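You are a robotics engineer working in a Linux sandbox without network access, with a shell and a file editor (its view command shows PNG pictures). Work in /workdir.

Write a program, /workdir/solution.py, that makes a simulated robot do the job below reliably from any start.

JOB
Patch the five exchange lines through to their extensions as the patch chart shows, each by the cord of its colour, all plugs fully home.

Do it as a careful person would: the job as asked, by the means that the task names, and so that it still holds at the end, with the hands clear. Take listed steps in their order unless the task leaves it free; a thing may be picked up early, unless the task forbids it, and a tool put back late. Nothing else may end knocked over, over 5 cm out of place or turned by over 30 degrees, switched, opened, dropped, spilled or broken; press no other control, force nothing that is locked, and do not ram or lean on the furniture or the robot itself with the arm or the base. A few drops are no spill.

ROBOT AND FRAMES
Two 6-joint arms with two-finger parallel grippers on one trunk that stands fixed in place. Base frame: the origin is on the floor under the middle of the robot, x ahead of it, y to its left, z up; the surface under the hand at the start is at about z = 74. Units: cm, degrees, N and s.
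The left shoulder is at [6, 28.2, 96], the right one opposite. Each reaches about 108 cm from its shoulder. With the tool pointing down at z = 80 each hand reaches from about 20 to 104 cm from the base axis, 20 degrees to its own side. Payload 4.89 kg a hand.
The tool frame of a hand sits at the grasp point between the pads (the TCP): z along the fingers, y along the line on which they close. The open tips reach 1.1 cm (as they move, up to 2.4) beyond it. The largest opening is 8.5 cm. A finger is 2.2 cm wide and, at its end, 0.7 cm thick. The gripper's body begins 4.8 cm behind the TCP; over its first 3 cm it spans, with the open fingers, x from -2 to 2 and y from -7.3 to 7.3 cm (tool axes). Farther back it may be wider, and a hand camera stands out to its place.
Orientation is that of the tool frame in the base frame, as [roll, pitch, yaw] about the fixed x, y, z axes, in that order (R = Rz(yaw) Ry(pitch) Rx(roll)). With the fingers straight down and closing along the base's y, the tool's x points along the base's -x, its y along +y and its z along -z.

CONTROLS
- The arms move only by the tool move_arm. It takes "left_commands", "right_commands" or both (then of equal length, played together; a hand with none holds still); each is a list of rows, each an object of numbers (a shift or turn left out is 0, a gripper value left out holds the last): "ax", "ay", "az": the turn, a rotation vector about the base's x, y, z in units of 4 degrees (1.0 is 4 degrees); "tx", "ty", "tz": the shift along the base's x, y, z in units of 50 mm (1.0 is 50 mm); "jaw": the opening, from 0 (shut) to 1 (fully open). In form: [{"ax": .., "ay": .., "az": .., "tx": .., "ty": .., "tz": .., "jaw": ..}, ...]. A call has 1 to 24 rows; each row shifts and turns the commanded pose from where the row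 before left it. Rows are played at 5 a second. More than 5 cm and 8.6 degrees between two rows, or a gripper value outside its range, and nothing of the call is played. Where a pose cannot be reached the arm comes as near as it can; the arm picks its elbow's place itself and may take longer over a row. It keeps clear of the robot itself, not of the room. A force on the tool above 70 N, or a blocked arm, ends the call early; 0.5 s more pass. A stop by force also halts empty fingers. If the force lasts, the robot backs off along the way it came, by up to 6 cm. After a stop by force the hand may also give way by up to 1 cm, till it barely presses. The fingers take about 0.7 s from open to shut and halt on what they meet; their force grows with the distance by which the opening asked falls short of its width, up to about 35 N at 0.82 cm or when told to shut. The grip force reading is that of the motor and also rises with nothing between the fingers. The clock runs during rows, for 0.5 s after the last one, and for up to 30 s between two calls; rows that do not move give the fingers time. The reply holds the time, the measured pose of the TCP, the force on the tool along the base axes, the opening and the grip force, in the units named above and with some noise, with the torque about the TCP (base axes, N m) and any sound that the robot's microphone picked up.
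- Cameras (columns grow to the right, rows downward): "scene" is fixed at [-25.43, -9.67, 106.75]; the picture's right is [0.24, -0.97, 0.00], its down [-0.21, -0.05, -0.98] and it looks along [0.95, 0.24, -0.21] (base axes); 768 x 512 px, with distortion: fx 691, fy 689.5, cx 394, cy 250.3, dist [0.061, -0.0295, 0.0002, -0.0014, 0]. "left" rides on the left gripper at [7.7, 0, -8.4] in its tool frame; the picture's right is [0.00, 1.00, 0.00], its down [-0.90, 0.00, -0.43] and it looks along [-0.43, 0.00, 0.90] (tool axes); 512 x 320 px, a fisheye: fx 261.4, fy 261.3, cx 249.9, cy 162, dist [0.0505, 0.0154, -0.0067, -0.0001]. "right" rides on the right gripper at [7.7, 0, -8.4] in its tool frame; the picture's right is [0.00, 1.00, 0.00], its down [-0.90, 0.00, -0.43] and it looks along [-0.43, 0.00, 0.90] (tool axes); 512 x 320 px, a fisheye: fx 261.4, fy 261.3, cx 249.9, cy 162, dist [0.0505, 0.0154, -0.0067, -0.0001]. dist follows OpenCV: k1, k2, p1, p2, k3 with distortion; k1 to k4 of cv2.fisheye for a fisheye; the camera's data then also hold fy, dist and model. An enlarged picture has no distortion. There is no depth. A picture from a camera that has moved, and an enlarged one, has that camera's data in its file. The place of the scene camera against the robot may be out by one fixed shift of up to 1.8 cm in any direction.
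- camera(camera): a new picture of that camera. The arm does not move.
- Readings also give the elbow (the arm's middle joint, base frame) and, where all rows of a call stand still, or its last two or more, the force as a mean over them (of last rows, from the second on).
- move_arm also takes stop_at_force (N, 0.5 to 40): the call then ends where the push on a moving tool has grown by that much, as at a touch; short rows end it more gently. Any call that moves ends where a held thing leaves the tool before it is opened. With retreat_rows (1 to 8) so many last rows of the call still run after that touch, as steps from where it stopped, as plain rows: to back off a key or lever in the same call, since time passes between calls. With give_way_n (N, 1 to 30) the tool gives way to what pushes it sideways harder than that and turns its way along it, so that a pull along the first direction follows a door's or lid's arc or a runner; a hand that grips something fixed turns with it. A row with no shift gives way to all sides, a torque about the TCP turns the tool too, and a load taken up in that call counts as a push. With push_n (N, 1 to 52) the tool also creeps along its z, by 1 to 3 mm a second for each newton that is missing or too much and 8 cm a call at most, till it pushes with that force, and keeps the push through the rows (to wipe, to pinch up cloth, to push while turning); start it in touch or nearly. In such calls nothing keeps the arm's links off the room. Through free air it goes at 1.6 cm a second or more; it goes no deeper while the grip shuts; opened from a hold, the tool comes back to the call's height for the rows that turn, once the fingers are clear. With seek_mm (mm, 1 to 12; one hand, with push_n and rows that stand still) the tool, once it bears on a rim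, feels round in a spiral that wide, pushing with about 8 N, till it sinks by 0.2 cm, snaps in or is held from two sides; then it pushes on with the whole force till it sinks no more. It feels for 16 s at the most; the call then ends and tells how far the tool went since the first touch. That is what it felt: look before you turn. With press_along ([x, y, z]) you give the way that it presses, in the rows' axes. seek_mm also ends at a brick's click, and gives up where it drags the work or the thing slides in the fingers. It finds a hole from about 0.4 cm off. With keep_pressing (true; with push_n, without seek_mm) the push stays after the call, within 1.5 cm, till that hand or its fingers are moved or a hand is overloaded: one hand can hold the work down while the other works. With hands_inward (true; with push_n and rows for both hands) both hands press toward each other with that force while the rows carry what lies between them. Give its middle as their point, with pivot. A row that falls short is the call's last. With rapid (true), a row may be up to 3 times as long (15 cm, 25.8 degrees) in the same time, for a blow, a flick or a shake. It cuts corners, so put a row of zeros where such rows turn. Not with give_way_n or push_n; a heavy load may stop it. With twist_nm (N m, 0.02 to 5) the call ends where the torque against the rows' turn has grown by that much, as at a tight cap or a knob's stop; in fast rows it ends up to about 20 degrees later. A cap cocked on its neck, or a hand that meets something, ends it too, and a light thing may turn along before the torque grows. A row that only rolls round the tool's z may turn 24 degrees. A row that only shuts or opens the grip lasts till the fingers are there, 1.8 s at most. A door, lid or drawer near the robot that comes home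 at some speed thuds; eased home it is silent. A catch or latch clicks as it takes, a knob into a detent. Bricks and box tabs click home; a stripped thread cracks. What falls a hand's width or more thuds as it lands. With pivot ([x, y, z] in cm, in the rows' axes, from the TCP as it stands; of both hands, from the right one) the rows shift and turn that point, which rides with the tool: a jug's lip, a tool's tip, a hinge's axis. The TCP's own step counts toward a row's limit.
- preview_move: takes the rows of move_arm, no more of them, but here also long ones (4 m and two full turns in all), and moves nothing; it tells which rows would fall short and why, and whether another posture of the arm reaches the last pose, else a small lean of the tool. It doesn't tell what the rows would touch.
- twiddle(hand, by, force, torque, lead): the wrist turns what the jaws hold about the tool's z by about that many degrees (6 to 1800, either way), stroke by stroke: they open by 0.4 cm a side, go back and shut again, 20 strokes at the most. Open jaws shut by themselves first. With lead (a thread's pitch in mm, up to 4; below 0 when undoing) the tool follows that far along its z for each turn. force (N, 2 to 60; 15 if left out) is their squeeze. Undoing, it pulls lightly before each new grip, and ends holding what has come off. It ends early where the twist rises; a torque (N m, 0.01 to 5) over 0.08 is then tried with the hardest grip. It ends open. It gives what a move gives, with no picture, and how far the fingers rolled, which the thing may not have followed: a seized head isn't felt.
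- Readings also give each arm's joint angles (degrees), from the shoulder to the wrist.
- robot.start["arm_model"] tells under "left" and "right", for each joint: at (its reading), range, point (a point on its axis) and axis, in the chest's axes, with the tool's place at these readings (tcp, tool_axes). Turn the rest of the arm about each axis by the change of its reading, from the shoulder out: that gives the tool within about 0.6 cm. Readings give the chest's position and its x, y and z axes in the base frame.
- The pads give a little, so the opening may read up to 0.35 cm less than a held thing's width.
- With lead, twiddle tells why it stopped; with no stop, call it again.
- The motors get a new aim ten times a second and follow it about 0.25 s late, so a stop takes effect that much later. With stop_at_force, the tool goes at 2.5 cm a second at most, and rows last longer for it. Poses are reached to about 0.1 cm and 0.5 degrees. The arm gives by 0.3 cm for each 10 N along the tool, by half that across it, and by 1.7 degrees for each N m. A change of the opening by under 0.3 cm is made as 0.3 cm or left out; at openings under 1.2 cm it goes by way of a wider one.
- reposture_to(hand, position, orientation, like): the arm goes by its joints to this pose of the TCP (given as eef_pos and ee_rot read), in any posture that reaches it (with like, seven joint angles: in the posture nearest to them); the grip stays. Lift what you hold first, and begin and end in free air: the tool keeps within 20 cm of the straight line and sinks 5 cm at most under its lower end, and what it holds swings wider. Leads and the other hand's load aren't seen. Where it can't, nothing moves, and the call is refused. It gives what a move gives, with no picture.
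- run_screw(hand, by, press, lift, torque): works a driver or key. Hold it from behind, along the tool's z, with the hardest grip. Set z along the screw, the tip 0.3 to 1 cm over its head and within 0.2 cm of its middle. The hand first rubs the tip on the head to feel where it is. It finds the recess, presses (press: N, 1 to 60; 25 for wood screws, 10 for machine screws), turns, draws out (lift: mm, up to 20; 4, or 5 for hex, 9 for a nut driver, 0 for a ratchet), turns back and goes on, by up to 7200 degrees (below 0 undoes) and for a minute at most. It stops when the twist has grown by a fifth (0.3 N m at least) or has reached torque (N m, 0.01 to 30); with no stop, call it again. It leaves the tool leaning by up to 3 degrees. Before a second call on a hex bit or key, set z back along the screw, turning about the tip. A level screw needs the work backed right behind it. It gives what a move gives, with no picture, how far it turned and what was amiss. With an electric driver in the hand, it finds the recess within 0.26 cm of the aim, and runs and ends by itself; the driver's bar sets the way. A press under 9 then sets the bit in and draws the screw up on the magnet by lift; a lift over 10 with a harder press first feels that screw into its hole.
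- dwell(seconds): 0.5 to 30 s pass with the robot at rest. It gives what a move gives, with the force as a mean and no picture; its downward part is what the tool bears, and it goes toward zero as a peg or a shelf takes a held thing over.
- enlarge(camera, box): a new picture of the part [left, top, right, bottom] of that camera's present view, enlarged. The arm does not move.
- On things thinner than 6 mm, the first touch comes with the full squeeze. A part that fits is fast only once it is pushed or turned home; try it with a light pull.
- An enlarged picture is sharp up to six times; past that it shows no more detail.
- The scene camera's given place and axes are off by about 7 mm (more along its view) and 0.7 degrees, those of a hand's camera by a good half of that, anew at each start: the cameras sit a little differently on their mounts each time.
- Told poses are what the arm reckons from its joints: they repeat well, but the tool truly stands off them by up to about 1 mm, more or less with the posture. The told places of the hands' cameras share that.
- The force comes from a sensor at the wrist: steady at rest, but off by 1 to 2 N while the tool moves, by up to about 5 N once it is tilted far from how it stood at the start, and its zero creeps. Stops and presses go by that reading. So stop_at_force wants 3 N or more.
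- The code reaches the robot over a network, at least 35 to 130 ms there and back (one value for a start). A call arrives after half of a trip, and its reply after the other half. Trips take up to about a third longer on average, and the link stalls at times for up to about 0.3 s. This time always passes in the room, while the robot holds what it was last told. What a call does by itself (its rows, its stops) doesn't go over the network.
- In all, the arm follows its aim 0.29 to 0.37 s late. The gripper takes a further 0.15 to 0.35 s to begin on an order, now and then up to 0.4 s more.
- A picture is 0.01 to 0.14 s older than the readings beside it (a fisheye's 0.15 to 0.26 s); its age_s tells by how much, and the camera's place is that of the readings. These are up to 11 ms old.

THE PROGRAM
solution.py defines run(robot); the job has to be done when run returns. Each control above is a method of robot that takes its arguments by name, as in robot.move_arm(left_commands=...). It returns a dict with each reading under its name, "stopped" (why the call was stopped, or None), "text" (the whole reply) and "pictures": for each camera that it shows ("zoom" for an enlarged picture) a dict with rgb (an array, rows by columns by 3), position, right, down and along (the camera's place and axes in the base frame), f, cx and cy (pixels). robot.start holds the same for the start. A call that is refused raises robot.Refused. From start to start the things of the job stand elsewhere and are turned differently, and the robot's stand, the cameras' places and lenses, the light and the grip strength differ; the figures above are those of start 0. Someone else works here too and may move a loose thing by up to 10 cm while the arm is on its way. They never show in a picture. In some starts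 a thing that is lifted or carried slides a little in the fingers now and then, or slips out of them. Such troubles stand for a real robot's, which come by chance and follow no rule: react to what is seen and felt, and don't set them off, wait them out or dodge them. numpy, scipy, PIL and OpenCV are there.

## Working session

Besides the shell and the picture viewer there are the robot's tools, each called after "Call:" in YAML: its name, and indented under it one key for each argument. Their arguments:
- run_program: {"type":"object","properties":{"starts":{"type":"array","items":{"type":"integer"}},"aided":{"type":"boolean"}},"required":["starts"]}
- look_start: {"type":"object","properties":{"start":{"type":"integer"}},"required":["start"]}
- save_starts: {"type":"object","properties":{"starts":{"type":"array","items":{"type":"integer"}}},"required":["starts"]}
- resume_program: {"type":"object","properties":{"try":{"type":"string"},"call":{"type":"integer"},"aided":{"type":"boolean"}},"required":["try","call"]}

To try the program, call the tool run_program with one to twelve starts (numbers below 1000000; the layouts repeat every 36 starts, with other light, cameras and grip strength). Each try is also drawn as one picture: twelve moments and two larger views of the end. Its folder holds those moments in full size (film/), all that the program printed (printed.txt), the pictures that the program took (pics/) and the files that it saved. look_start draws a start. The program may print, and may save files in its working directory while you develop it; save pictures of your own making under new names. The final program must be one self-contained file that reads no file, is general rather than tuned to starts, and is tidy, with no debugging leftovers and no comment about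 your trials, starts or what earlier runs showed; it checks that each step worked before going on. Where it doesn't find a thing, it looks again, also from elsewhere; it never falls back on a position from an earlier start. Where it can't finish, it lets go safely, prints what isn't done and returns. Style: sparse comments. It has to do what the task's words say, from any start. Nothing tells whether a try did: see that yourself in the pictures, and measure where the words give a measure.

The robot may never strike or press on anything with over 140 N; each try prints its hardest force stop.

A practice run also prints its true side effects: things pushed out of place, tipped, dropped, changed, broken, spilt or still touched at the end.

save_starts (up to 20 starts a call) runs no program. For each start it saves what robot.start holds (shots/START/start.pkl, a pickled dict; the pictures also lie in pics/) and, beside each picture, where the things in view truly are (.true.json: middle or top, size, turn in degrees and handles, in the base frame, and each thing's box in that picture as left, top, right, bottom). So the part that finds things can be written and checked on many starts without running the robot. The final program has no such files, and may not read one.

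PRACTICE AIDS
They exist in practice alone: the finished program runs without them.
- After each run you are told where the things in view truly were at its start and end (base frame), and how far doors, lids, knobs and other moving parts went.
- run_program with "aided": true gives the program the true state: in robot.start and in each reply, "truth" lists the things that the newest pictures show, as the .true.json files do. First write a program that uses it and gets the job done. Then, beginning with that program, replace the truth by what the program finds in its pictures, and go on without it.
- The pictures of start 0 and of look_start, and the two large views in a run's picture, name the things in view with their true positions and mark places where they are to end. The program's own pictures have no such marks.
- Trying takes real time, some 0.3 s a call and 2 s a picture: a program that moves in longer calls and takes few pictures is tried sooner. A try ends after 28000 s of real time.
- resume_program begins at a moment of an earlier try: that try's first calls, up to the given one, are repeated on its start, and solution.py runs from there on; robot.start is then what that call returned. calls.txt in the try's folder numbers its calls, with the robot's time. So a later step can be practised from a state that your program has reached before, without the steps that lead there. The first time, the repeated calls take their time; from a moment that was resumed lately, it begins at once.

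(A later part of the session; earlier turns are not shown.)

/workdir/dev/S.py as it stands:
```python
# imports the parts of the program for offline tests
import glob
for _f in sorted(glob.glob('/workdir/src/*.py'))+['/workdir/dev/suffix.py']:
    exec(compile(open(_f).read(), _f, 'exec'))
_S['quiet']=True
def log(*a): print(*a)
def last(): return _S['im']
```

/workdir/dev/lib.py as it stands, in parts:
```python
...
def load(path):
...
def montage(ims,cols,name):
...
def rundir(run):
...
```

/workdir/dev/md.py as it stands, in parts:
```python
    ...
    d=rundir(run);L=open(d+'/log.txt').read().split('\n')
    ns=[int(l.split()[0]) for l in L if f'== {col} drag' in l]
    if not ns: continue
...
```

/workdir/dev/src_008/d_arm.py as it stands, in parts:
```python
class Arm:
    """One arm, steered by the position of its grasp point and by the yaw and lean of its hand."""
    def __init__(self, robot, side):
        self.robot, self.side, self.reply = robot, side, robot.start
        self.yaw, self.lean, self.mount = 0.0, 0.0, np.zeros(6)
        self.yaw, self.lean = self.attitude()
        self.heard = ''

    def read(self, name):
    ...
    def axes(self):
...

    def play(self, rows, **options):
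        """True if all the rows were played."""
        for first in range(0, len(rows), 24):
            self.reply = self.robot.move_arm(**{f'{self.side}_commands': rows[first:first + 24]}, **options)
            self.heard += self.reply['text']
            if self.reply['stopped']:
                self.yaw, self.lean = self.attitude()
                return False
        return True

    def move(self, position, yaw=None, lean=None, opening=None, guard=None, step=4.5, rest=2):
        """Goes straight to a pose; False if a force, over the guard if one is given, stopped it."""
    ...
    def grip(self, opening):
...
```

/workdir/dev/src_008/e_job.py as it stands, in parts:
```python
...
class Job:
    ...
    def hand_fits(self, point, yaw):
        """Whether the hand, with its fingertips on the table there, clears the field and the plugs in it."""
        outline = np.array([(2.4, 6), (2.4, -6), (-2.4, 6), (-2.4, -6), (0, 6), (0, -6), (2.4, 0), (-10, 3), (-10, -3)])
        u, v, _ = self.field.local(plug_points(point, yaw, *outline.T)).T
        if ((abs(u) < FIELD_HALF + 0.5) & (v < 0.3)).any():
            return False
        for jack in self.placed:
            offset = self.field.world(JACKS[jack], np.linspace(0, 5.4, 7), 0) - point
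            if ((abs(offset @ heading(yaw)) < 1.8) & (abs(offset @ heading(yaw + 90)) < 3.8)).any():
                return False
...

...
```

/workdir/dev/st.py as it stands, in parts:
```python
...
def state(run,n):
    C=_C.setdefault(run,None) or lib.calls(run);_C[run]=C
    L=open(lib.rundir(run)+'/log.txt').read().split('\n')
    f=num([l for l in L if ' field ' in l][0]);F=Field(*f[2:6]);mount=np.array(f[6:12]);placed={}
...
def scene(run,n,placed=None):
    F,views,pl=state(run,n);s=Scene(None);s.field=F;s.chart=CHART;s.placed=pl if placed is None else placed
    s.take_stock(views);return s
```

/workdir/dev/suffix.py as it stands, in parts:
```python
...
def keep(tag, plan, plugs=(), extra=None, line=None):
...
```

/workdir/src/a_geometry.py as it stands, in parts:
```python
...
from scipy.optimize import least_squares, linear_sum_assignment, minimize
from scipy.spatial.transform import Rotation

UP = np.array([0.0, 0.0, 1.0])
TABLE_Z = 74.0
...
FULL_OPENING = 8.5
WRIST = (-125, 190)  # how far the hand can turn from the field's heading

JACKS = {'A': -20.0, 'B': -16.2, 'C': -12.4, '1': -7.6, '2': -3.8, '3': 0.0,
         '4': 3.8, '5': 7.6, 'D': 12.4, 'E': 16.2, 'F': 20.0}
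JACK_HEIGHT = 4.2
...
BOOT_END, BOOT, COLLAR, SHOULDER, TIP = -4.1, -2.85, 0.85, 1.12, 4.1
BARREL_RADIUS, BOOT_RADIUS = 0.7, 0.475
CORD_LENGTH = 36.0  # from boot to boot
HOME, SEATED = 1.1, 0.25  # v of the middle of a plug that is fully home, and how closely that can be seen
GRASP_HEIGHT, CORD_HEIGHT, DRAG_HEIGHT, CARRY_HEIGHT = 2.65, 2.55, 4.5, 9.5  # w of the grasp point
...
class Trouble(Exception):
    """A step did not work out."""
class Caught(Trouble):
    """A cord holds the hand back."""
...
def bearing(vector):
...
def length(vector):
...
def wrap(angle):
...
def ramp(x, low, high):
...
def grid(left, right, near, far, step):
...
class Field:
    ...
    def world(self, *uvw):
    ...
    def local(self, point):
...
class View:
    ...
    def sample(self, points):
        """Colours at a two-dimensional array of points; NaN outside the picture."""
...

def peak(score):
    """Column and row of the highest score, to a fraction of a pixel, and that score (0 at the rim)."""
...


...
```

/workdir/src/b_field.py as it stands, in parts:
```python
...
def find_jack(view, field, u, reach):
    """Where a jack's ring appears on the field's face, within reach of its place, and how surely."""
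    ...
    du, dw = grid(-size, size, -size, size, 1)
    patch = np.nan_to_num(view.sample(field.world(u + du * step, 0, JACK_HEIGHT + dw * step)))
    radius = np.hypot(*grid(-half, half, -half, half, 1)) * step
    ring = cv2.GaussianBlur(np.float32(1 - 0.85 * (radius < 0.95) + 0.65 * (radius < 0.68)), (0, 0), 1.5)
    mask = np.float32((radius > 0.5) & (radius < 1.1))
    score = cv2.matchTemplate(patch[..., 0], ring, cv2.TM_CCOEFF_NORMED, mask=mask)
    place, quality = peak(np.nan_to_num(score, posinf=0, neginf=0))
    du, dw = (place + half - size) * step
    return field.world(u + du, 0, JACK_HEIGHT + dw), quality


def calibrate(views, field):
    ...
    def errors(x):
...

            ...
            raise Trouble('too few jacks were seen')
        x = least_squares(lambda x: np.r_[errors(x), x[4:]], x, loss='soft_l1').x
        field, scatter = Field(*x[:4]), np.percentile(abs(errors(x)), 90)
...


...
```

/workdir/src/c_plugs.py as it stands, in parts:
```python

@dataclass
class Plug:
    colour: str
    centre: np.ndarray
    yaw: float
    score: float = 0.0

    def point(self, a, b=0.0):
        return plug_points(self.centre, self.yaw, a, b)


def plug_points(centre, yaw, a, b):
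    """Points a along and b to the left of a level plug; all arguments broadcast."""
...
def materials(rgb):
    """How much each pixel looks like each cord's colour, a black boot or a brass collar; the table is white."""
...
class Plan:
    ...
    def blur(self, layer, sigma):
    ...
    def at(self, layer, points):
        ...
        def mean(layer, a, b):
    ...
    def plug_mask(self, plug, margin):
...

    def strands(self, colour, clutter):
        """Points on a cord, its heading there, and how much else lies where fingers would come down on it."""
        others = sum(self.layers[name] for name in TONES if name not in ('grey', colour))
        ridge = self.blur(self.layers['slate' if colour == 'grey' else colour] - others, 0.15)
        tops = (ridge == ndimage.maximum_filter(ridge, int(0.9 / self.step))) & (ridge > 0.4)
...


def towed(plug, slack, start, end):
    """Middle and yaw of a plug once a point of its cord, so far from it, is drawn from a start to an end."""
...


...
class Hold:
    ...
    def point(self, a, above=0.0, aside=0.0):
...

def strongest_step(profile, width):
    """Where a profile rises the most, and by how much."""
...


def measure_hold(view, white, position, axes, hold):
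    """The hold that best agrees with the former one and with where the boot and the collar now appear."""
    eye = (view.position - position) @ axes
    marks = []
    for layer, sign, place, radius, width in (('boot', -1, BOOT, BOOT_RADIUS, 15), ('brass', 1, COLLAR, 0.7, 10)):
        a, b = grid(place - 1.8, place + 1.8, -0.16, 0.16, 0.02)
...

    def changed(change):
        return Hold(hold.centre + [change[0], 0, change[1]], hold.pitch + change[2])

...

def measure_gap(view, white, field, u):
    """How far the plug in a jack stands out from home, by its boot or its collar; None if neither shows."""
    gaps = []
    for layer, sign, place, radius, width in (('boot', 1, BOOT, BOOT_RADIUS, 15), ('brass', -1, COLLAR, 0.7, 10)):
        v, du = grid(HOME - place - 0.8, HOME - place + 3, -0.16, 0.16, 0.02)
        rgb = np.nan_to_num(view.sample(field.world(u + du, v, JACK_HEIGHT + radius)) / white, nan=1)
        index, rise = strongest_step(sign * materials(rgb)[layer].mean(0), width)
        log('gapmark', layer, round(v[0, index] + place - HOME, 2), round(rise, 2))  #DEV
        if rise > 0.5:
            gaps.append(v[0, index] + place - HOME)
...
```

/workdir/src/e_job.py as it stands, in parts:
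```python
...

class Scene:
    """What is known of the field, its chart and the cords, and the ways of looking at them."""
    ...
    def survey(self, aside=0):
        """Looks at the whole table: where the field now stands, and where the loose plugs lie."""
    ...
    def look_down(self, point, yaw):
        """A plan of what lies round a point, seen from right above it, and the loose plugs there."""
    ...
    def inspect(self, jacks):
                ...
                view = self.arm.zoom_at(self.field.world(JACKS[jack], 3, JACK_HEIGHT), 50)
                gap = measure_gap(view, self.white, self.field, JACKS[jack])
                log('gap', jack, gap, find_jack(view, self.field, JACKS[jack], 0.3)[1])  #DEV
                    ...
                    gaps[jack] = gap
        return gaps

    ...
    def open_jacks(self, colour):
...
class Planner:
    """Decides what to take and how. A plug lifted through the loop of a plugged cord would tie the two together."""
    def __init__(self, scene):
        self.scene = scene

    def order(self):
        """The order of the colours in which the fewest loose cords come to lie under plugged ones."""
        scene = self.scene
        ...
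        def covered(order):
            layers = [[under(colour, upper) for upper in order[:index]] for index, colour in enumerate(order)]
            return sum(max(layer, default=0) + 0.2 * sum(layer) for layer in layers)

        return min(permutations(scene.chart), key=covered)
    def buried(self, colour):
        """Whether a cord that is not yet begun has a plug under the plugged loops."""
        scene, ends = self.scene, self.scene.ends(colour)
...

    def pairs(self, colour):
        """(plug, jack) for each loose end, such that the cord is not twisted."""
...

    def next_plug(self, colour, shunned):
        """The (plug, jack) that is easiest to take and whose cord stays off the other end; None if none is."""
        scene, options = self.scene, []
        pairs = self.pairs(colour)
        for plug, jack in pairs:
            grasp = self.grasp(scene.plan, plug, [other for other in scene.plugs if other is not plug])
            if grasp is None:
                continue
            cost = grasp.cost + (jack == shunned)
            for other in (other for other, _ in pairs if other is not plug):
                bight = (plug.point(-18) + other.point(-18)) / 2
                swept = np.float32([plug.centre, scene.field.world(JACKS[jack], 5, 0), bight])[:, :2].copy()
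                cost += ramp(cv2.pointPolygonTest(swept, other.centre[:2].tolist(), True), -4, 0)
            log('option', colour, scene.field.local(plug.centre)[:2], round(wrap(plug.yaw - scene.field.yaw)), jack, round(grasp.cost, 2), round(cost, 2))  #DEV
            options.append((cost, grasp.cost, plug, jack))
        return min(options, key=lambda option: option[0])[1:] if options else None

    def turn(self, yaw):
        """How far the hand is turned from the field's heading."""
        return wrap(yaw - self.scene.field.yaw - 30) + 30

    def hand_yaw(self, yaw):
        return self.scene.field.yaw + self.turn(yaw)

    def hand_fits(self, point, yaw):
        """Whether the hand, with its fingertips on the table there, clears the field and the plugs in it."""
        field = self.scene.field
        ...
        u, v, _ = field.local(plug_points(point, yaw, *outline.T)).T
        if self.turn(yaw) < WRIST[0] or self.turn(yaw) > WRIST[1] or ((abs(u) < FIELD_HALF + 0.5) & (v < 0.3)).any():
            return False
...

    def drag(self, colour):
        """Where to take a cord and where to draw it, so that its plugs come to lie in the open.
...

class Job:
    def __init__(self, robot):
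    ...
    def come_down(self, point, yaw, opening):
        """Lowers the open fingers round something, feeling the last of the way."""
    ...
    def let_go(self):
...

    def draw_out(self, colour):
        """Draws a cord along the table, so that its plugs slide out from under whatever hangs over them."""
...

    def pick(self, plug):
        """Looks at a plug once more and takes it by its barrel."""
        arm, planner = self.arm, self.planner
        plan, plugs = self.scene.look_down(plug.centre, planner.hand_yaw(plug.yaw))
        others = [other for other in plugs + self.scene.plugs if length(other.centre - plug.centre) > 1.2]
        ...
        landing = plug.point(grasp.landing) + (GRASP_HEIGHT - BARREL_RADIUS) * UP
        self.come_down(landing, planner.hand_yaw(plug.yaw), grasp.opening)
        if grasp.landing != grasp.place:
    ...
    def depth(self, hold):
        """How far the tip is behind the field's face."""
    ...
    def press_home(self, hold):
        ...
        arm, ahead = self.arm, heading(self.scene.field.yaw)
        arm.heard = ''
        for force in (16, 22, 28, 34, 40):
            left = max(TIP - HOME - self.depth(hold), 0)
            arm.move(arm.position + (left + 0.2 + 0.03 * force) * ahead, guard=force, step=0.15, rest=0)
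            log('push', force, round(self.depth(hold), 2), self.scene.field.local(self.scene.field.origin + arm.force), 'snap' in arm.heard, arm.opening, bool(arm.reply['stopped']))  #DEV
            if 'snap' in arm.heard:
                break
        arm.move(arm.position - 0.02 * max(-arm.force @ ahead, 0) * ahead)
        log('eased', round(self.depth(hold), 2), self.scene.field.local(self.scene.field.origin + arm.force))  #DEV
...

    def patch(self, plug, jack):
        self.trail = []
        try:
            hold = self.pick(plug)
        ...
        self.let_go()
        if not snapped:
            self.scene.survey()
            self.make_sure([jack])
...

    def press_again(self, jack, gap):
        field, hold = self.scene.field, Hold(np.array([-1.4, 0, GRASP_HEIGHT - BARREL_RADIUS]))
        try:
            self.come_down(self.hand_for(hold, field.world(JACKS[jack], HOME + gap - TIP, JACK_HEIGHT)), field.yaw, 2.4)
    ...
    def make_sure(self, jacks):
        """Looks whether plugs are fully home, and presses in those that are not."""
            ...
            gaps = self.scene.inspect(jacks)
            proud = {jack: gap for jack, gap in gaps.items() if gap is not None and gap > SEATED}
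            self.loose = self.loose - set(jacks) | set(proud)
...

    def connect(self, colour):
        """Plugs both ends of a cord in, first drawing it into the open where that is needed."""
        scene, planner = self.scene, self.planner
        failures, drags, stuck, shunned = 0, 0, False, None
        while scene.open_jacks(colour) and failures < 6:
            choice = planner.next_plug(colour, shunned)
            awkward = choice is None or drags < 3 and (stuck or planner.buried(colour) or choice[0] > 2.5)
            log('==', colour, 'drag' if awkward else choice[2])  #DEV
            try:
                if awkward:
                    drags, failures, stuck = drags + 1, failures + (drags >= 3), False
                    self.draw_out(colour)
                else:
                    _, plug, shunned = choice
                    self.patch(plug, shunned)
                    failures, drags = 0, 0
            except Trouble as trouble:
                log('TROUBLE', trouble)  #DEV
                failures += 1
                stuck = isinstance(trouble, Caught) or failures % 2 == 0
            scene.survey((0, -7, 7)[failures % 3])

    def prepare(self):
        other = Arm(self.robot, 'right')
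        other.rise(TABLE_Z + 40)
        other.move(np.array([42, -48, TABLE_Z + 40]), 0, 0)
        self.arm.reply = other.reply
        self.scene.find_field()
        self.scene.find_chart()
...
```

```bash
cd /workdir && cp -r src dev/src_009 && python - <<'E'
def edit(p,*pairs):
    s=open(p).read()
    for a,b in pairs:
        if isinstance(a,tuple):
            i=s.index(a[0]);j=s.index(a[1],i) if a[1] else len(s);s=s[:i]+b+s[j:]
        else:
            assert s.count(a)==1,(p,a,s.count(a));s=s.replace(a,b)
    open(p,'w').write(s)
import inspect;open('dev/ed.py','w').write('''def edit(p,*pairs):
    s=open(p).read()
    for a,b in pairs:
        if isinstance(a,tuple):
            i=s.index(a[0]);j=s.index(a[1],i) if a[1] else len(s);s=s[:i]+b+s[j:]
        else:
            assert s.count(a)==1,(p,a,s.count(a));s=s.replace(a,b)
    open(p,'w').write(s)
''')
edit('src/a_geometry.py',
("WRIST = (-125, 190)  # how far the hand can turn from the field's heading\n","WRIST_RANGE = 167  # either way from the arm's own heading\n"),
("from scipy.spatial.transform","from scipy.sparse.csgraph import dijkstra\nfrom scipy.spatial.transform"),
('def peak(score):','''def match_partly_seen(picture, pattern, mask):
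    """The correlation of a masked pattern at each place in a picture, leaving out the picture's NaNs."""
    def total(a, b):
        return cv2.matchTemplate(np.float32(a), np.float32(b * mask), cv2.TM_CCORR).astype(float)

    seen = np.isfinite(picture)
    picture = np.where(seen, picture - picture[seen].sum() / max(seen.sum(), 1), 0)
    count, sum_a, sum_b = total(seen, 1) + 1e-6, total(picture, 1), total(seen, pattern)
    spread = (total(picture ** 2, 1) - sum_a ** 2 / count) * (total(seen, pattern ** 2) - sum_b ** 2 / count)
    return (total(picture, pattern) - sum_a * sum_b / count) / np.sqrt(abs(spread) + 1) * (count > 0.45 * mask.sum())


def peak(score):'''))
edit('src/b_field.py',
("patch = np.nan_to_num(view.sample(field.world(u + du * step, 0, JACK_HEIGHT + dw * step)))","patch = view.sample(field.world(u + du * step, 0, JACK_HEIGHT + dw * step))"),
(("    mask = np.float32((radius > 0.5)","    du, dw = (place"),"    place, quality = peak(match_partly_seen(patch[..., 0], ring, (radius > 0.5) & (radius < 1.1)))\n"),
("np.r_[errors(x), x[4:]]","np.r_[errors(x), x[4:], 10 * (x[2] - TABLE_Z)]"))
edit('src/c_plugs.py',
(("def towed(","@dataclass\nclass Hold"),'''def along_cord(plug, spots, yaws):
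    """How far from a plug each of some points of its cord is, going along the cord."""
    points, yaws = np.vstack([plug.point(BOOT_END), spots]), np.r_[plug.yaw, yaws]
    hops = points - points[:, None]
    spans, askew = length(hops) + 1e-6, np.sin(np.radians(bearing(hops) - yaws[:, None])) ** 2
    costs, before = dijkstra(spans * (1 + 0.2 * spans + 8 * (askew + askew.T)), indices=0, return_predecessors=True)
    arcs = np.zeros(len(points))
    for index in np.argsort(costs)[1:]:
        arcs[index] = arcs[before[index]] + spans[before[index], index]
    return arcs[1:]


def towed(plugs, slack, start, end):
    """Where plugs come to lie, and their yaw, when their cord is drawn along. Two of them keep its U open."""
    middle = centre = np.mean([plug.centre for plug in plugs], 0)
    for t in np.linspace(0, 1, 40):
        hand = start + t * (end - start)
        centre = hand + (centre - hand) * np.minimum(1, slack / (length(centre - hand) + 1e-9))[..., None]
    yaw = bearing(centre - end)
    offsets = [(plug.centre - middle) * max(1, 3.7 / (length(plug.centre - middle) + 0.01)) for plug in plugs]
    return [plug_points(centre, yaw - bearing(middle - start), *offset[:2]) for offset in offsets], yaw


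'''),
(("def strongest_step(","def measure_hold"),'''def mark_edges(view, white, point):
    """Shifts along a plug, and for each how well the edges of its boot and of its collar show there.

    The function point(a, above, aside) gives places on the plug as it is expected to lie.
    """
    shift, aside = grid(-1.8, 1.8, -0.16, 0.16, 0.02)
    edges = []
    for layer, sign, place, radius, width in (('boot', -1, BOOT, BOOT_RADIUS, 15), ('brass', 1, COLLAR, 0.7, 10)):
        rgb = np.nan_to_num(view.sample(point(place + shift, radius, aside)) / white, nan=1)
        step = sign * np.r_[-np.ones(width), 0, np.ones(width)] / width
        edges.append(ndimage.correlate1d(materials(rgb)[layer].mean(0), step, mode='nearest'))
    return shift[0], *edges


'''),
(("    marks = []\n","    def changed("),'''    shifts, *edges = mark_edges(view, white, lambda *place: position + hold.point(*place) @ axes.T)
    log('marks', [(round(shifts[edge.argmax()], 2), round(float(edge.max()), 2)) for edge in edges])  #DEV
    if min(edge.max() for edge in edges) < 0.35:
        raise Trouble('the plug is not seen in the fingers')
    marks = [(place, radius, hold.point(place + shifts[edge.argmax()], radius) - eye)
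             for edge, place, radius in zip(edges, (BOOT, COLLAR), (BOOT_RADIUS, BARREL_RADIUS))]

'''),
(("def measure_gap(",None),'''def measure_gap(view, white, field, u):
    """How far the plug in a jack stands out from home, and whether its boot shows there at all."""
    expected = 1.3
    shifts, boot, collar = mark_edges(
        view, white, lambda a, above, aside: field.world(u + aside, HOME + expected - a, JACK_HEIGHT + above))
    best = np.argmax(boot + collar)
    log('gapmark', round(expected - shifts[best], 2), round(float(boot[best]), 2), round(float(collar[best]), 2))  #DEV
    return expected - shifts[best], boot[best] > 0.4
'''))
edit('src/d_arm.py',
("        self.heard = ''\n","        self.shoulder = np.add(robot.start['chest position'], robot.start['arm_model'][side]['point'][1])\n        self.heard = ''\n"),
("    def play(self","""    def strain(self, point, yaw):
        \"\"\"How far the wrist is turned from the middle of its range with the hand there.\"\"\"
        return yaw - bearing(point - self.shoulder)

    def reachable(self, point, yaw):
        \"\"\"The nearest yaw to which the hand can turn there.\"\"\"
        strain = self.strain(point, yaw)
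        return yaw - strain + np.clip(strain, -WRIST_RANGE, WRIST_RANGE)

    def play(self"""))
edit('src/e_job.py',
(("                gap = measure_gap(","        return gaps"),'''                gap, boot = measure_gap(view, self.white, self.field, JACKS[jack])
                ring = find_jack(view, self.field, JACKS[jack], 0.3)[1] > 0.85
                stray = any(plug.colour == self.placed[jack] for plug in self.plugs)
                log('gap', jack, round(gap, 2), boot, round(find_jack(view, self.field, JACKS[jack], 0.3)[1], 2), stray)  #DEV
                if sum([not boot, ring, stray]) > 1:
                    del self.placed[jack]
                else:
                    gaps[jack] = gap
'''),
("        self.scene = scene\n\n    def order","        self.scene, self.arm = scene, scene.arm\n\n    def order"),
("            return sum(max(layer, default=0) + 0.2 * sum(layer) for layer in layers)\n",
 "            return sum(max(layer, default=0) * (1.3 - 0.06 * len(layer)) + 0.1 * sum(layer) for layer in layers)\n"),
('''        """The order of the colours in which the fewest loose cords come to lie under plugged ones."""''',
 '''        """The order of the colours in which the fewest loose cords get under plugged ones, and those go late."""'''),
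(('        """Whether a cord that is not yet begun','    def pairs('),'''        """Whether a loose plug of a cord is hidden or lies among the plugged loops."""
        scene, ends = self.scene, self.scene.ends(colour)
        inside = [scene.plan.at(scene.cover, plug.point(np.array([BOOT_END, -1.0]))).max() > 0 for plug in ends]
        return len(ends) < len(scene.open_jacks(colour)) or any(inside)

'''),
(("    def next_plug(","    def hand_fits("),'''    def next_plug(self, colour, shunned):
        """The (plug, jack) to do next, or None, and whether any end of the cord is hard to get at."""
        scene, pairs = self.scene, self.pairs(colour)
        options, awkward = [], self.buried(colour)
        for plug, jack in pairs:
            grasp = self.grasp(scene.plan, plug, [other for other in scene.plugs if other is not plug])
            awkward = awkward or grasp is None or grasp.cost > 1.5
            if grasp is None:
                continue
            # The end that has farther to go opens the U; its cord should not sweep over the other end.
            cost = grasp.cost + (jack == shunned) - 0.04 * abs(JACKS[jack] - scene.field.local(plug.centre)[0])
            for other in (other for other, _ in pairs if other is not plug):
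                bight = (plug.point(-18) + other.point(-18)) / 2
                swept = np.float32([plug.centre, scene.field.world(JACKS[jack], 5, 0), bight])[:, :2].copy()
                cost += ramp(cv2.pointPolygonTest(swept, other.centre[:2].tolist(), True), -4, 0)
            log('option', colour, scene.field.local(plug.centre)[:2], round(wrap(plug.yaw - scene.field.yaw)), jack, round(grasp.cost, 2), round(cost, 2))  #DEV
            options.append((cost, (plug, jack)))
        return min(options, key=lambda option: option[0], default=(0, None))[1], awkward

    def hand_yaw(self, point, yaw):
        """A heading for the hand, reached the short way round from the field's if the wrist nearly allows it."""
        yaw = self.scene.field.yaw + wrap(yaw - self.scene.field.yaw)
        strain = self.arm.strain(point, yaw)
        return self.arm.reachable(point, yaw - 360 * np.sign(strain) * (abs(strain) > WRIST_RANGE + 14))

'''),
("if self.turn(yaw) < WRIST[0] or self.turn(yaw) > WRIST[1] or ((abs(u)","if ((abs(u)"),
(("    def drag(self","class Job:"),'''    def drag(self, colour, tried):
        """Where to take a cord and where to draw it, so that its plugs come to lie in the open; or None."""
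        scene, plan, field = self.scene, self.scene.plan, self.scene.field
        room, clutter, ends = plan.room(), plan.clutter(scene.plugs), scene.ends(colour)
        spots, yaws, beside = plan.strands(colour, clutter)
        on_table = plan.at(room, spots) > 0.5
        spots, yaws, beside = spots[on_table], yaws[on_table], beside[on_table]
        # The hand keeps off the robot and off other things, but may pass the table's front edge a little.
        u, v = (x.ravel() for x in grid(-39, 39, 12, 44, 2))
        goals = field.world(u, v, BARREL_RADIUS)
        goals = goals[(plan.at(room, field.world(u, np.clip(28, v - 7, v), 0)) > 3) & (goals[:, 0] > 30)]
        if not len(spots) or not len(goals):
            return None

        fixed = [Plug(colour, field.world(JACKS[jack], HOME, BARREL_RADIUS), field.yaw)
                 for jack in scene.chart[colour] if jack in scene.placed]
        known = fixed + ends
        arcs = along_cord(known[0], spots, yaws) if known else -field.local(spots)[:, 1]
        ends += [Plug(colour, spots[np.argmax(arcs)], field.yaw)] * (2 - len(known))
        middle = np.mean([plug.centre for plug in ends], 0)
        effort = 3 * beside + 2 * ramp(plan.at(scene.cover, spots), -2, 0)
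        effort += [20 * (not self.hand_fits(spot, yaw) and not self.hand_fits(spot, yaw + 180))
                   for spot, yaw in zip(spots, yaws)]
        effort += sum(ramp(length(spots - drag.spot), 4, 0) for drag in tried)
        starts, slack = spots[:, None], length(spots - middle)[:, None]
        cost = effort[:, None] + 0.01 * length(goals - starts) + 0.05 * np.maximum(-plan.at(room, goals), 0)
        for plug in fixed:
            slack = np.maximum(slack, 0.9 * (CORD_LENGTH - BOOT_END - arcs[:, None]))
            cost += 20 * (length(goals - plug.point(BOOT_END)) > arcs[:, None] - 3)
        way = starts + np.linspace(0, 1, 12)[:, None, None, None] * (goals - starts)
        cost += 3 * ramp(plan.at(scene.cover, way), -3, 0).mean(0)

        own = plan.blur(plan.cord(colour), 0.2) > 0.1
        foreign = plan.blur(clutter * ~(own | np.any([plan.plug_mask(plug, 0.4) for plug in ends], 0)), 0.7)
        centres, yaw = towed(ends, slack, starts, goals)
        for centre in centres:
            body = plug_points(centre[..., None, :], yaw[..., None], np.linspace(BOOT_END, TIP, 5), 0)
            cost += 3 * ramp(plan.at(scene.cover, body), -4, 3).mean(-1) + 3 * plan.at(foreign, body).mean(-1)
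            margin = plan.at(room, body).min(-1)
            cost += ramp(margin, 7, 2) + 10 * ramp(margin, 2.5, 0.5) + 3 * ramp(field.local(centre)[..., 1], 11, 7)
        cost += 3 * ramp(length(np.mean(centres, 0) - middle), 5, 0)
        best = row, column = np.unravel_index(np.argmin(cost), cost.shape)
        log('drag', field.local(spots[row])[:2], field.local(goals[column])[:2], round(cost[best], 2), round(arcs[row], 1), [field.local(c[best])[:2] for c in centres])  #DEV
        keep('drag', plan, [Plug(colour, c[best], yaw[best]) for c in centres], (scene.cover > 0) * 0.4, (spots[row], goals[column]))  #DEV
        turn = np.clip(wrap(yaw[best] - bearing(middle - spots[row])), -90, 90)
        return Drag(spots[row], yaws[row], goals[column], turn) if cost[best] < 12 else None

    def cord_yaw(self, spot, yaw, turn):
        """Of the hand's two headings on a cord, the one that leaves the wrist more room."""
        yaws = [self.hand_yaw(spot, yaw + flip) for flip in (0, 180) if self.hand_fits(spot, yaw + flip)]
        if not yaws:
            raise Trouble('the cord cannot be taken there')
        return min(yaws, key=lambda yaw: abs(self.arm.strain(spot, yaw + turn / 2)))


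'''),
("class Scene:",'''@dataclass
class Drag:
    """A point of a cord, the cord's heading there, where the point is to go, and how the hand turns on the way."""
    spot: np.ndarray
    yaw: float
    goal: np.ndarray
    turn: float


class Scene:'''),
(("    def draw_out(","    def pick("),'''    def draw_out(self, colour, drag):
        """Draws a cord along the table, so that its plugs slide out from under whatever hangs over them."""
        arm, planner = self.arm, self.planner
        plan, plugs = self.scene.look_down(drag.spot, planner.cord_yaw(drag.spot, drag.yaw, drag.turn))
        spots, yaws, beside = plan.strands(colour, plan.clutter(plugs))
        keep('look', plan, [Plug(colour, *x) for x in zip(spots, yaws, beside) if length(x[0] - drag.spot) < 3])  #DEV
        cost = length(spots - drag.spot) + 3 * beside
        if not len(spots) or cost.min() > 6:
            raise Trouble('the cord is no longer there')
        spot = spots[np.argmin(cost)]
        yaw = planner.cord_yaw(spot, yaws[np.argmin(cost)], drag.turn)
        lift = (DRAG_HEIGHT - BARREL_RADIUS) * UP
        try:
            self.come_down(spot + (CORD_HEIGHT - BARREL_RADIUS) * UP, yaw, 2.4)
            arm.grip(0)
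            log('shut on cord', arm.opening, arm.force)  #DEV
            if not 0.08 < arm.opening < 0.7:
                raise Trouble('the fingers did not shut on the cord alone')
            arm.move(spot + lift)
            free = arm.move(drag.goal + lift, arm.reachable(drag.goal, yaw + drag.turn), guard=6, step=2.0)
            log('dragged', self.scene.field.local(arm.position), arm.force, arm.opening, bool(arm.reply['stopped']))  #DEV
            arm.move(arm.position - (DRAG_HEIGHT - GRASP_HEIGHT - 0.2) * UP, guard=5, step=0.5)
            if not free:
                raise Caught('the cord is caught')
        finally:
            self.let_go()

'''),
("look_down(plug.centre, planner.hand_yaw(plug.yaw))","look_down(plug.centre, planner.hand_yaw(plug.centre, plug.yaw))"),
("self.come_down(landing, planner.hand_yaw(plug.yaw), grasp.opening)","self.come_down(landing, planner.hand_yaw(landing, plug.yaw), grasp.opening)"),
(("        arm.heard = ''\n        for force","        arm.move(arm.position - 0.02 *"),'''        for force in (16, 22, 28, 34, 40):
            if 'snap' in arm.heard:
                break
            left = max(TIP - HOME - self.depth(hold), 0)
            arm.move(arm.position + (left + 0.2 + 0.03 * force) * ahead, guard=force, step=0.15, rest=0)
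            log('push', force, round(self.depth(hold), 2), self.scene.field.local(self.scene.field.origin + arm.force), 'snap' in arm.heard, arm.opening, bool(arm.reply['stopped']))  #DEV
'''),
("    def press_again(self, jack, gap):\n","    def press_again(self, jack, gap):\n        self.arm.heard = ''\n"),
("if gap is not None and gap > SEATED}","if gap > SEATED}"),
(("        if not snapped:\n","    def press_again"),"        return snapped\n\n"),
("    def patch(self, plug, jack):\n",'    def patch(self, plug, jack):\n        """Takes a plug to its jack; True if it was heard to snap home."""\n'),
(("    def connect(","    def prepare("),'''    def connect(self, colour):
        """Plugs both ends of a cord in, first drawing it into the open where that is needed."""
        scene, planner = self.scene, self.planner
        failures, drags, stuck, shunned = 0, [], False, None
        while scene.open_jacks(colour) and failures < 6:
            pair, awkward = planner.next_plug(colour, shunned)
            wanted = (awkward or stuck) and len(drags) < (2 + failures if pair else 6)
            drag = planner.drag(colour, drags) if wanted else None
            log('==', colour, 'drag' if drag else pair and pair[1])  #DEV
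            self.arm.heard, doubtful, stuck = '', [], False
            try:
                if drag:
                    drags.append(drag)
                    self.draw_out(colour, drag)
                elif pair:
                    plug, shunned = pair
                    doubtful = [] if self.patch(plug, shunned) else [shunned]
                    failures, drags = (failures + 1 if doubtful else 0), []
                else:
                    raise Trouble('no plug can be taken')
            except Trouble as trouble:
                log('TROUBLE', trouble)  #DEV
                failures += 1
                stuck = not drag and (isinstance(trouble, Caught) or failures % 2 == 0)
            scene.survey((0, -7, 7)[failures % 3])
            self.make_sure(list(scene.placed) if 'pop' in self.arm.heard else doubtful)

'''))
edit('src/c_plugs.py',
("        ridge = self.blur(self.layers['slate' if colour == 'grey' else colour] - others, 0.15)","        ridge = self.blur(self.cord(colour) - others, 0.15)"),
("    def strands(self",'''    def cord(self, colour):
        return self.layers['slate' if colour == 'grey' else colour]

    def strands(self'''))
edit('dev/st.py',("s=Scene(None)","s=Scene(_arm)"),("CHART=","""class _R: start=pickle.load(open('/workdir/shots/0/start.pkl','rb'))
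_arm=Arm(_R,'left')
CHART="""))
E
cat > dev/t14.py <<'E'
from st import *
import time,sys
ims=[]
for a in sys.argv[1:]:
    run,col,*k=a.split(':');L=open(lib.rundir(run)+'/log.txt').read().split('\n')
    n=int(k[0]) if k else [int(l.split()[0]) for l in L if f'== {col} drag' in l][0]
    s=scene(run,n);P=Planner(s);print('--',run,n,col,P.next_plug(col,None)[1]);t=time.time()
    d=P.drag(col,[]);print(d and round(d.turn),round(time.time()-t,2))
    im=cv2.resize(last()[40:520,20:860],None,fx=.56,fy=.56,interpolation=cv2.INTER_AREA);cv2.putText(im,f'{run}:{n}',(4,14),0,0.5,(255,0,0),2);ims.append(im)
lib.montage(ims,4,'a')
E
cd dev && python t14.py 9_0:orange 9_1:orange 9_4:orange 9_6:orange 9_7:orange 9_10:orange 9_22:orange 9_31:orange 9_31:green:210 9_31:green:236 9_6:green:273 9_6:green:302 9_6:green:570 9_22:blue 9_22:orange:257 8_3:blue:357 | grep -v option
```

```text
-- 9_0 200 orange True
drag [ 8.  22.3] [-27.  24.] 0.63 9.4 [array([-14.71,  18.77]), array([-11.29,  25.3 ])]
-49 0.21
-- 9_1 197 orange True
drag [11.5 24.5] [-27.  28.] 0.39 26.7 [array([-12.1 ,  28.67]), array([-15.87,  22.33])]
-75 0.23
-- 9_4 209 orange True
drag [ 9.2 24.8] [-27.  26.] 0.36 8.1 [array([-15.89,  21.25]), array([-12.54,  27.82])]
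-59 0.24
-- 9_6 196 orange True
drag [11.4 23.8] [-33.  24.] 0.45 12.2 [array([-16.66,  25.74]), array([-17.94,  18.48])]
-76 0.23
-- 9_7 232 orange True
drag [ 8.5 22.6] [-29.  24.] 0.43 27.4 [array([-14.75,  25.86]), array([-18.05,  19.27])]
-63 0.26
-- 9_10 232 orange True
drag [ 4.8 20.8] [-17.  26.] 0.23 11.3 [array([-6.05, 25.6 ]), array([-10.87,  20.02])]
-61 0.22
-- 9_22 208 orange True
drag [20.6 25. ] [-29.  24.] 0.62 10.3 [array([-14.4 ,  19.93]), array([-17.23,  26.73])]
-90 0.23
-- 9_31 136 orange True
drag [ 6.8 20.8] [-23.  32.] 0.35 22.7 [array([-6.66, 25.97]), array([-11.13,  20.11])]
-56 0.23
-- 9_31 210 green False
drag [19.4 20.9] [-5. 32.] 0.65 14.2 [array([ 8.08, 27.82]), array([ 3.21, 22.28])]
-53 0.27
-- 9_31 236 green True
drag [17.3 20.2] [21. 26.] 1.91 24.6 [array([16.95, 11.69])]
10 0.31
-- 9_6 273 green True
drag [20.  20.3] [-7. 34.] 1.34 15.1 [array([ 7.07, 28.58]), array([ 2.14, 23.1 ])]
-52 0.27
-- 9_6 302 green True
drag [17.  19.7] [19. 26.] 2.22 24.1 [array([17.23, 10.68])]
6 0.22Traceback (most recent call last):
  File "/workdir/dev/t14.py", line 7, in <module>
    s=scene(run,n);P=Planner(s);print('--',run,n,col,P.next_plug(col,None)[1]);t=time.time()
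  File "/workdir/dev/st.py", line 22, in scene
    s.take_stock(views);return s
    ~~~~~~~~~~~~^^^^^^^
  File "/workdir/src/e_job.py", line 94, in take_stock
    self.plugs = self.loose_plugs(self.plan, views[0])
                 ~~~~~~~~~~~~~~~~^^^^^^^^^^^^^^^^^^^^^
  File "/workdir/src/e_job.py", line 109, in loose_plugs
    boot = self.field.world(JACKS[jack], np.arange(4.5, 7, 0.4), JACK_HEIGHT)
                            ~~~~~^^^^^^
KeyError: 'drag'
```

View /workdir/view/a.png

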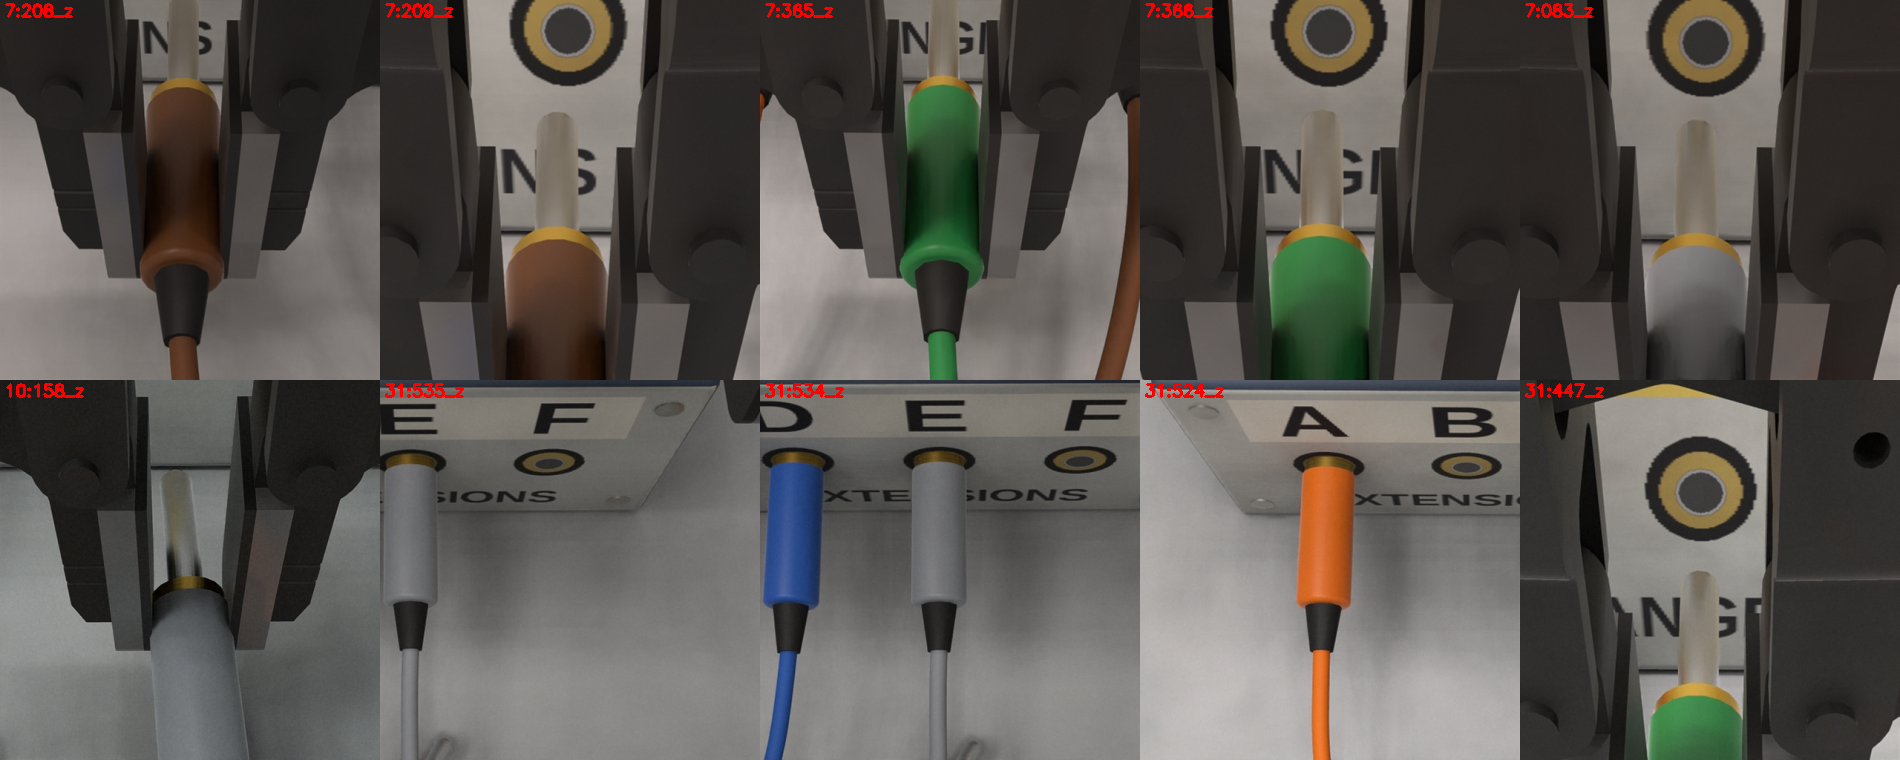

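```bash
cd /workdir && ls && wc -l src/*.py && cat dev/st.py && cat dev/t14.py && cat build.py
```

```text
build.py
dev
pics
runs
shots
solution.py
src
start0
view
  170 src/a_geometry.py
  144 src/b_field.py
  273 src/c_plugs.py
  106 src/d_arm.py
  572 src/e_job.py
 1265 total
# offline survey states: state('8_3',135) -> (plan, plugs, views, placed)
from S import *
import lib,re
num=lambda s:[float(x) for x in re.findall(r'-?\d+\.?\d*',s)]
_C={}
def state(run,n):
    C=_C.setdefault(run,None) or lib.calls(run);_C[run]=C
    L=open(lib.rundir(run)+'/log.txt').read().split('\n')
    f=num([l for l in L if ' field ' in l][0]);F=Field(*f[2:6]);mount=np.array(f[6:12]);placed={}
    for l in L:
        if not l or not l[0].isdigit() or int(l.split()[0])>n: continue
        if ' survey ' in l: x=num(l);F=F.moved(x[2],x[3],x[5])
        if '==' in l: col,jack=l.split()[-2:]
        if ' eased' in l: placed[jack]=col
    views=[View(lib.picture(C[k]),mount) for k in range(n-5,n+1)]
    return F,views,placed
class _R: start=pickle.load(open('/workdir/shots/0/start.pkl','rb'))
_arm=Arm(_R,'left')
CHART={'blue':('1','D'),'orange':('2','A'),'green':('3','F'),'brown':('4','C'),'grey':('5','E')}
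def scene(run,n,placed=None):
    F,views,pl=state(run,n);s=Scene(_arm);s.field=F;s.chart=CHART;s.placed=pl if placed is None else placed
    s.take_stock(views);return s
from st import *
import time,sys
ims=[]
for a in sys.argv[1:]:
    run,col,*k=a.split(':');L=open(lib.rundir(run)+'/log.txt').read().split('\n')
    n=int(k[0]) if k else [int(l.split()[0]) for l in L if f'== {col} drag' in l][0]
    s=scene(run,n);P=Planner(s);print('--',run,n,col,P.next_plug(col,None)[1]);t=time.time()
    d=P.drag(col,[]);print(d and round(d.turn),round(time.time()-t,2))
    im=cv2.resize(last()[40:520,20:860],None,fx=.56,fy=.56,interpolation=cv2.INTER_AREA);cv2.putText(im,f'{run}:{n}',(4,14),0,0.5,(255,0,0),2);ims.append(im)
lib.montage(ims,4,'a')
import glob, sys
s=''.join(open(f).read() for f in sorted(glob.glob('/workdir/src/*.py')))
if sys.argv[1]=='final': s=''.join(l for l in s.splitlines(True) if '#DEV' not in l)
else: s+=open('/workdir/dev/suffix.py').read()+''.join(open(f).read() for f in sys.argv[2:])
compile(s,'solution.py','exec'); open('/workdir/solution.py','w').write(s); print(len(s.splitlines()),'lines')
```

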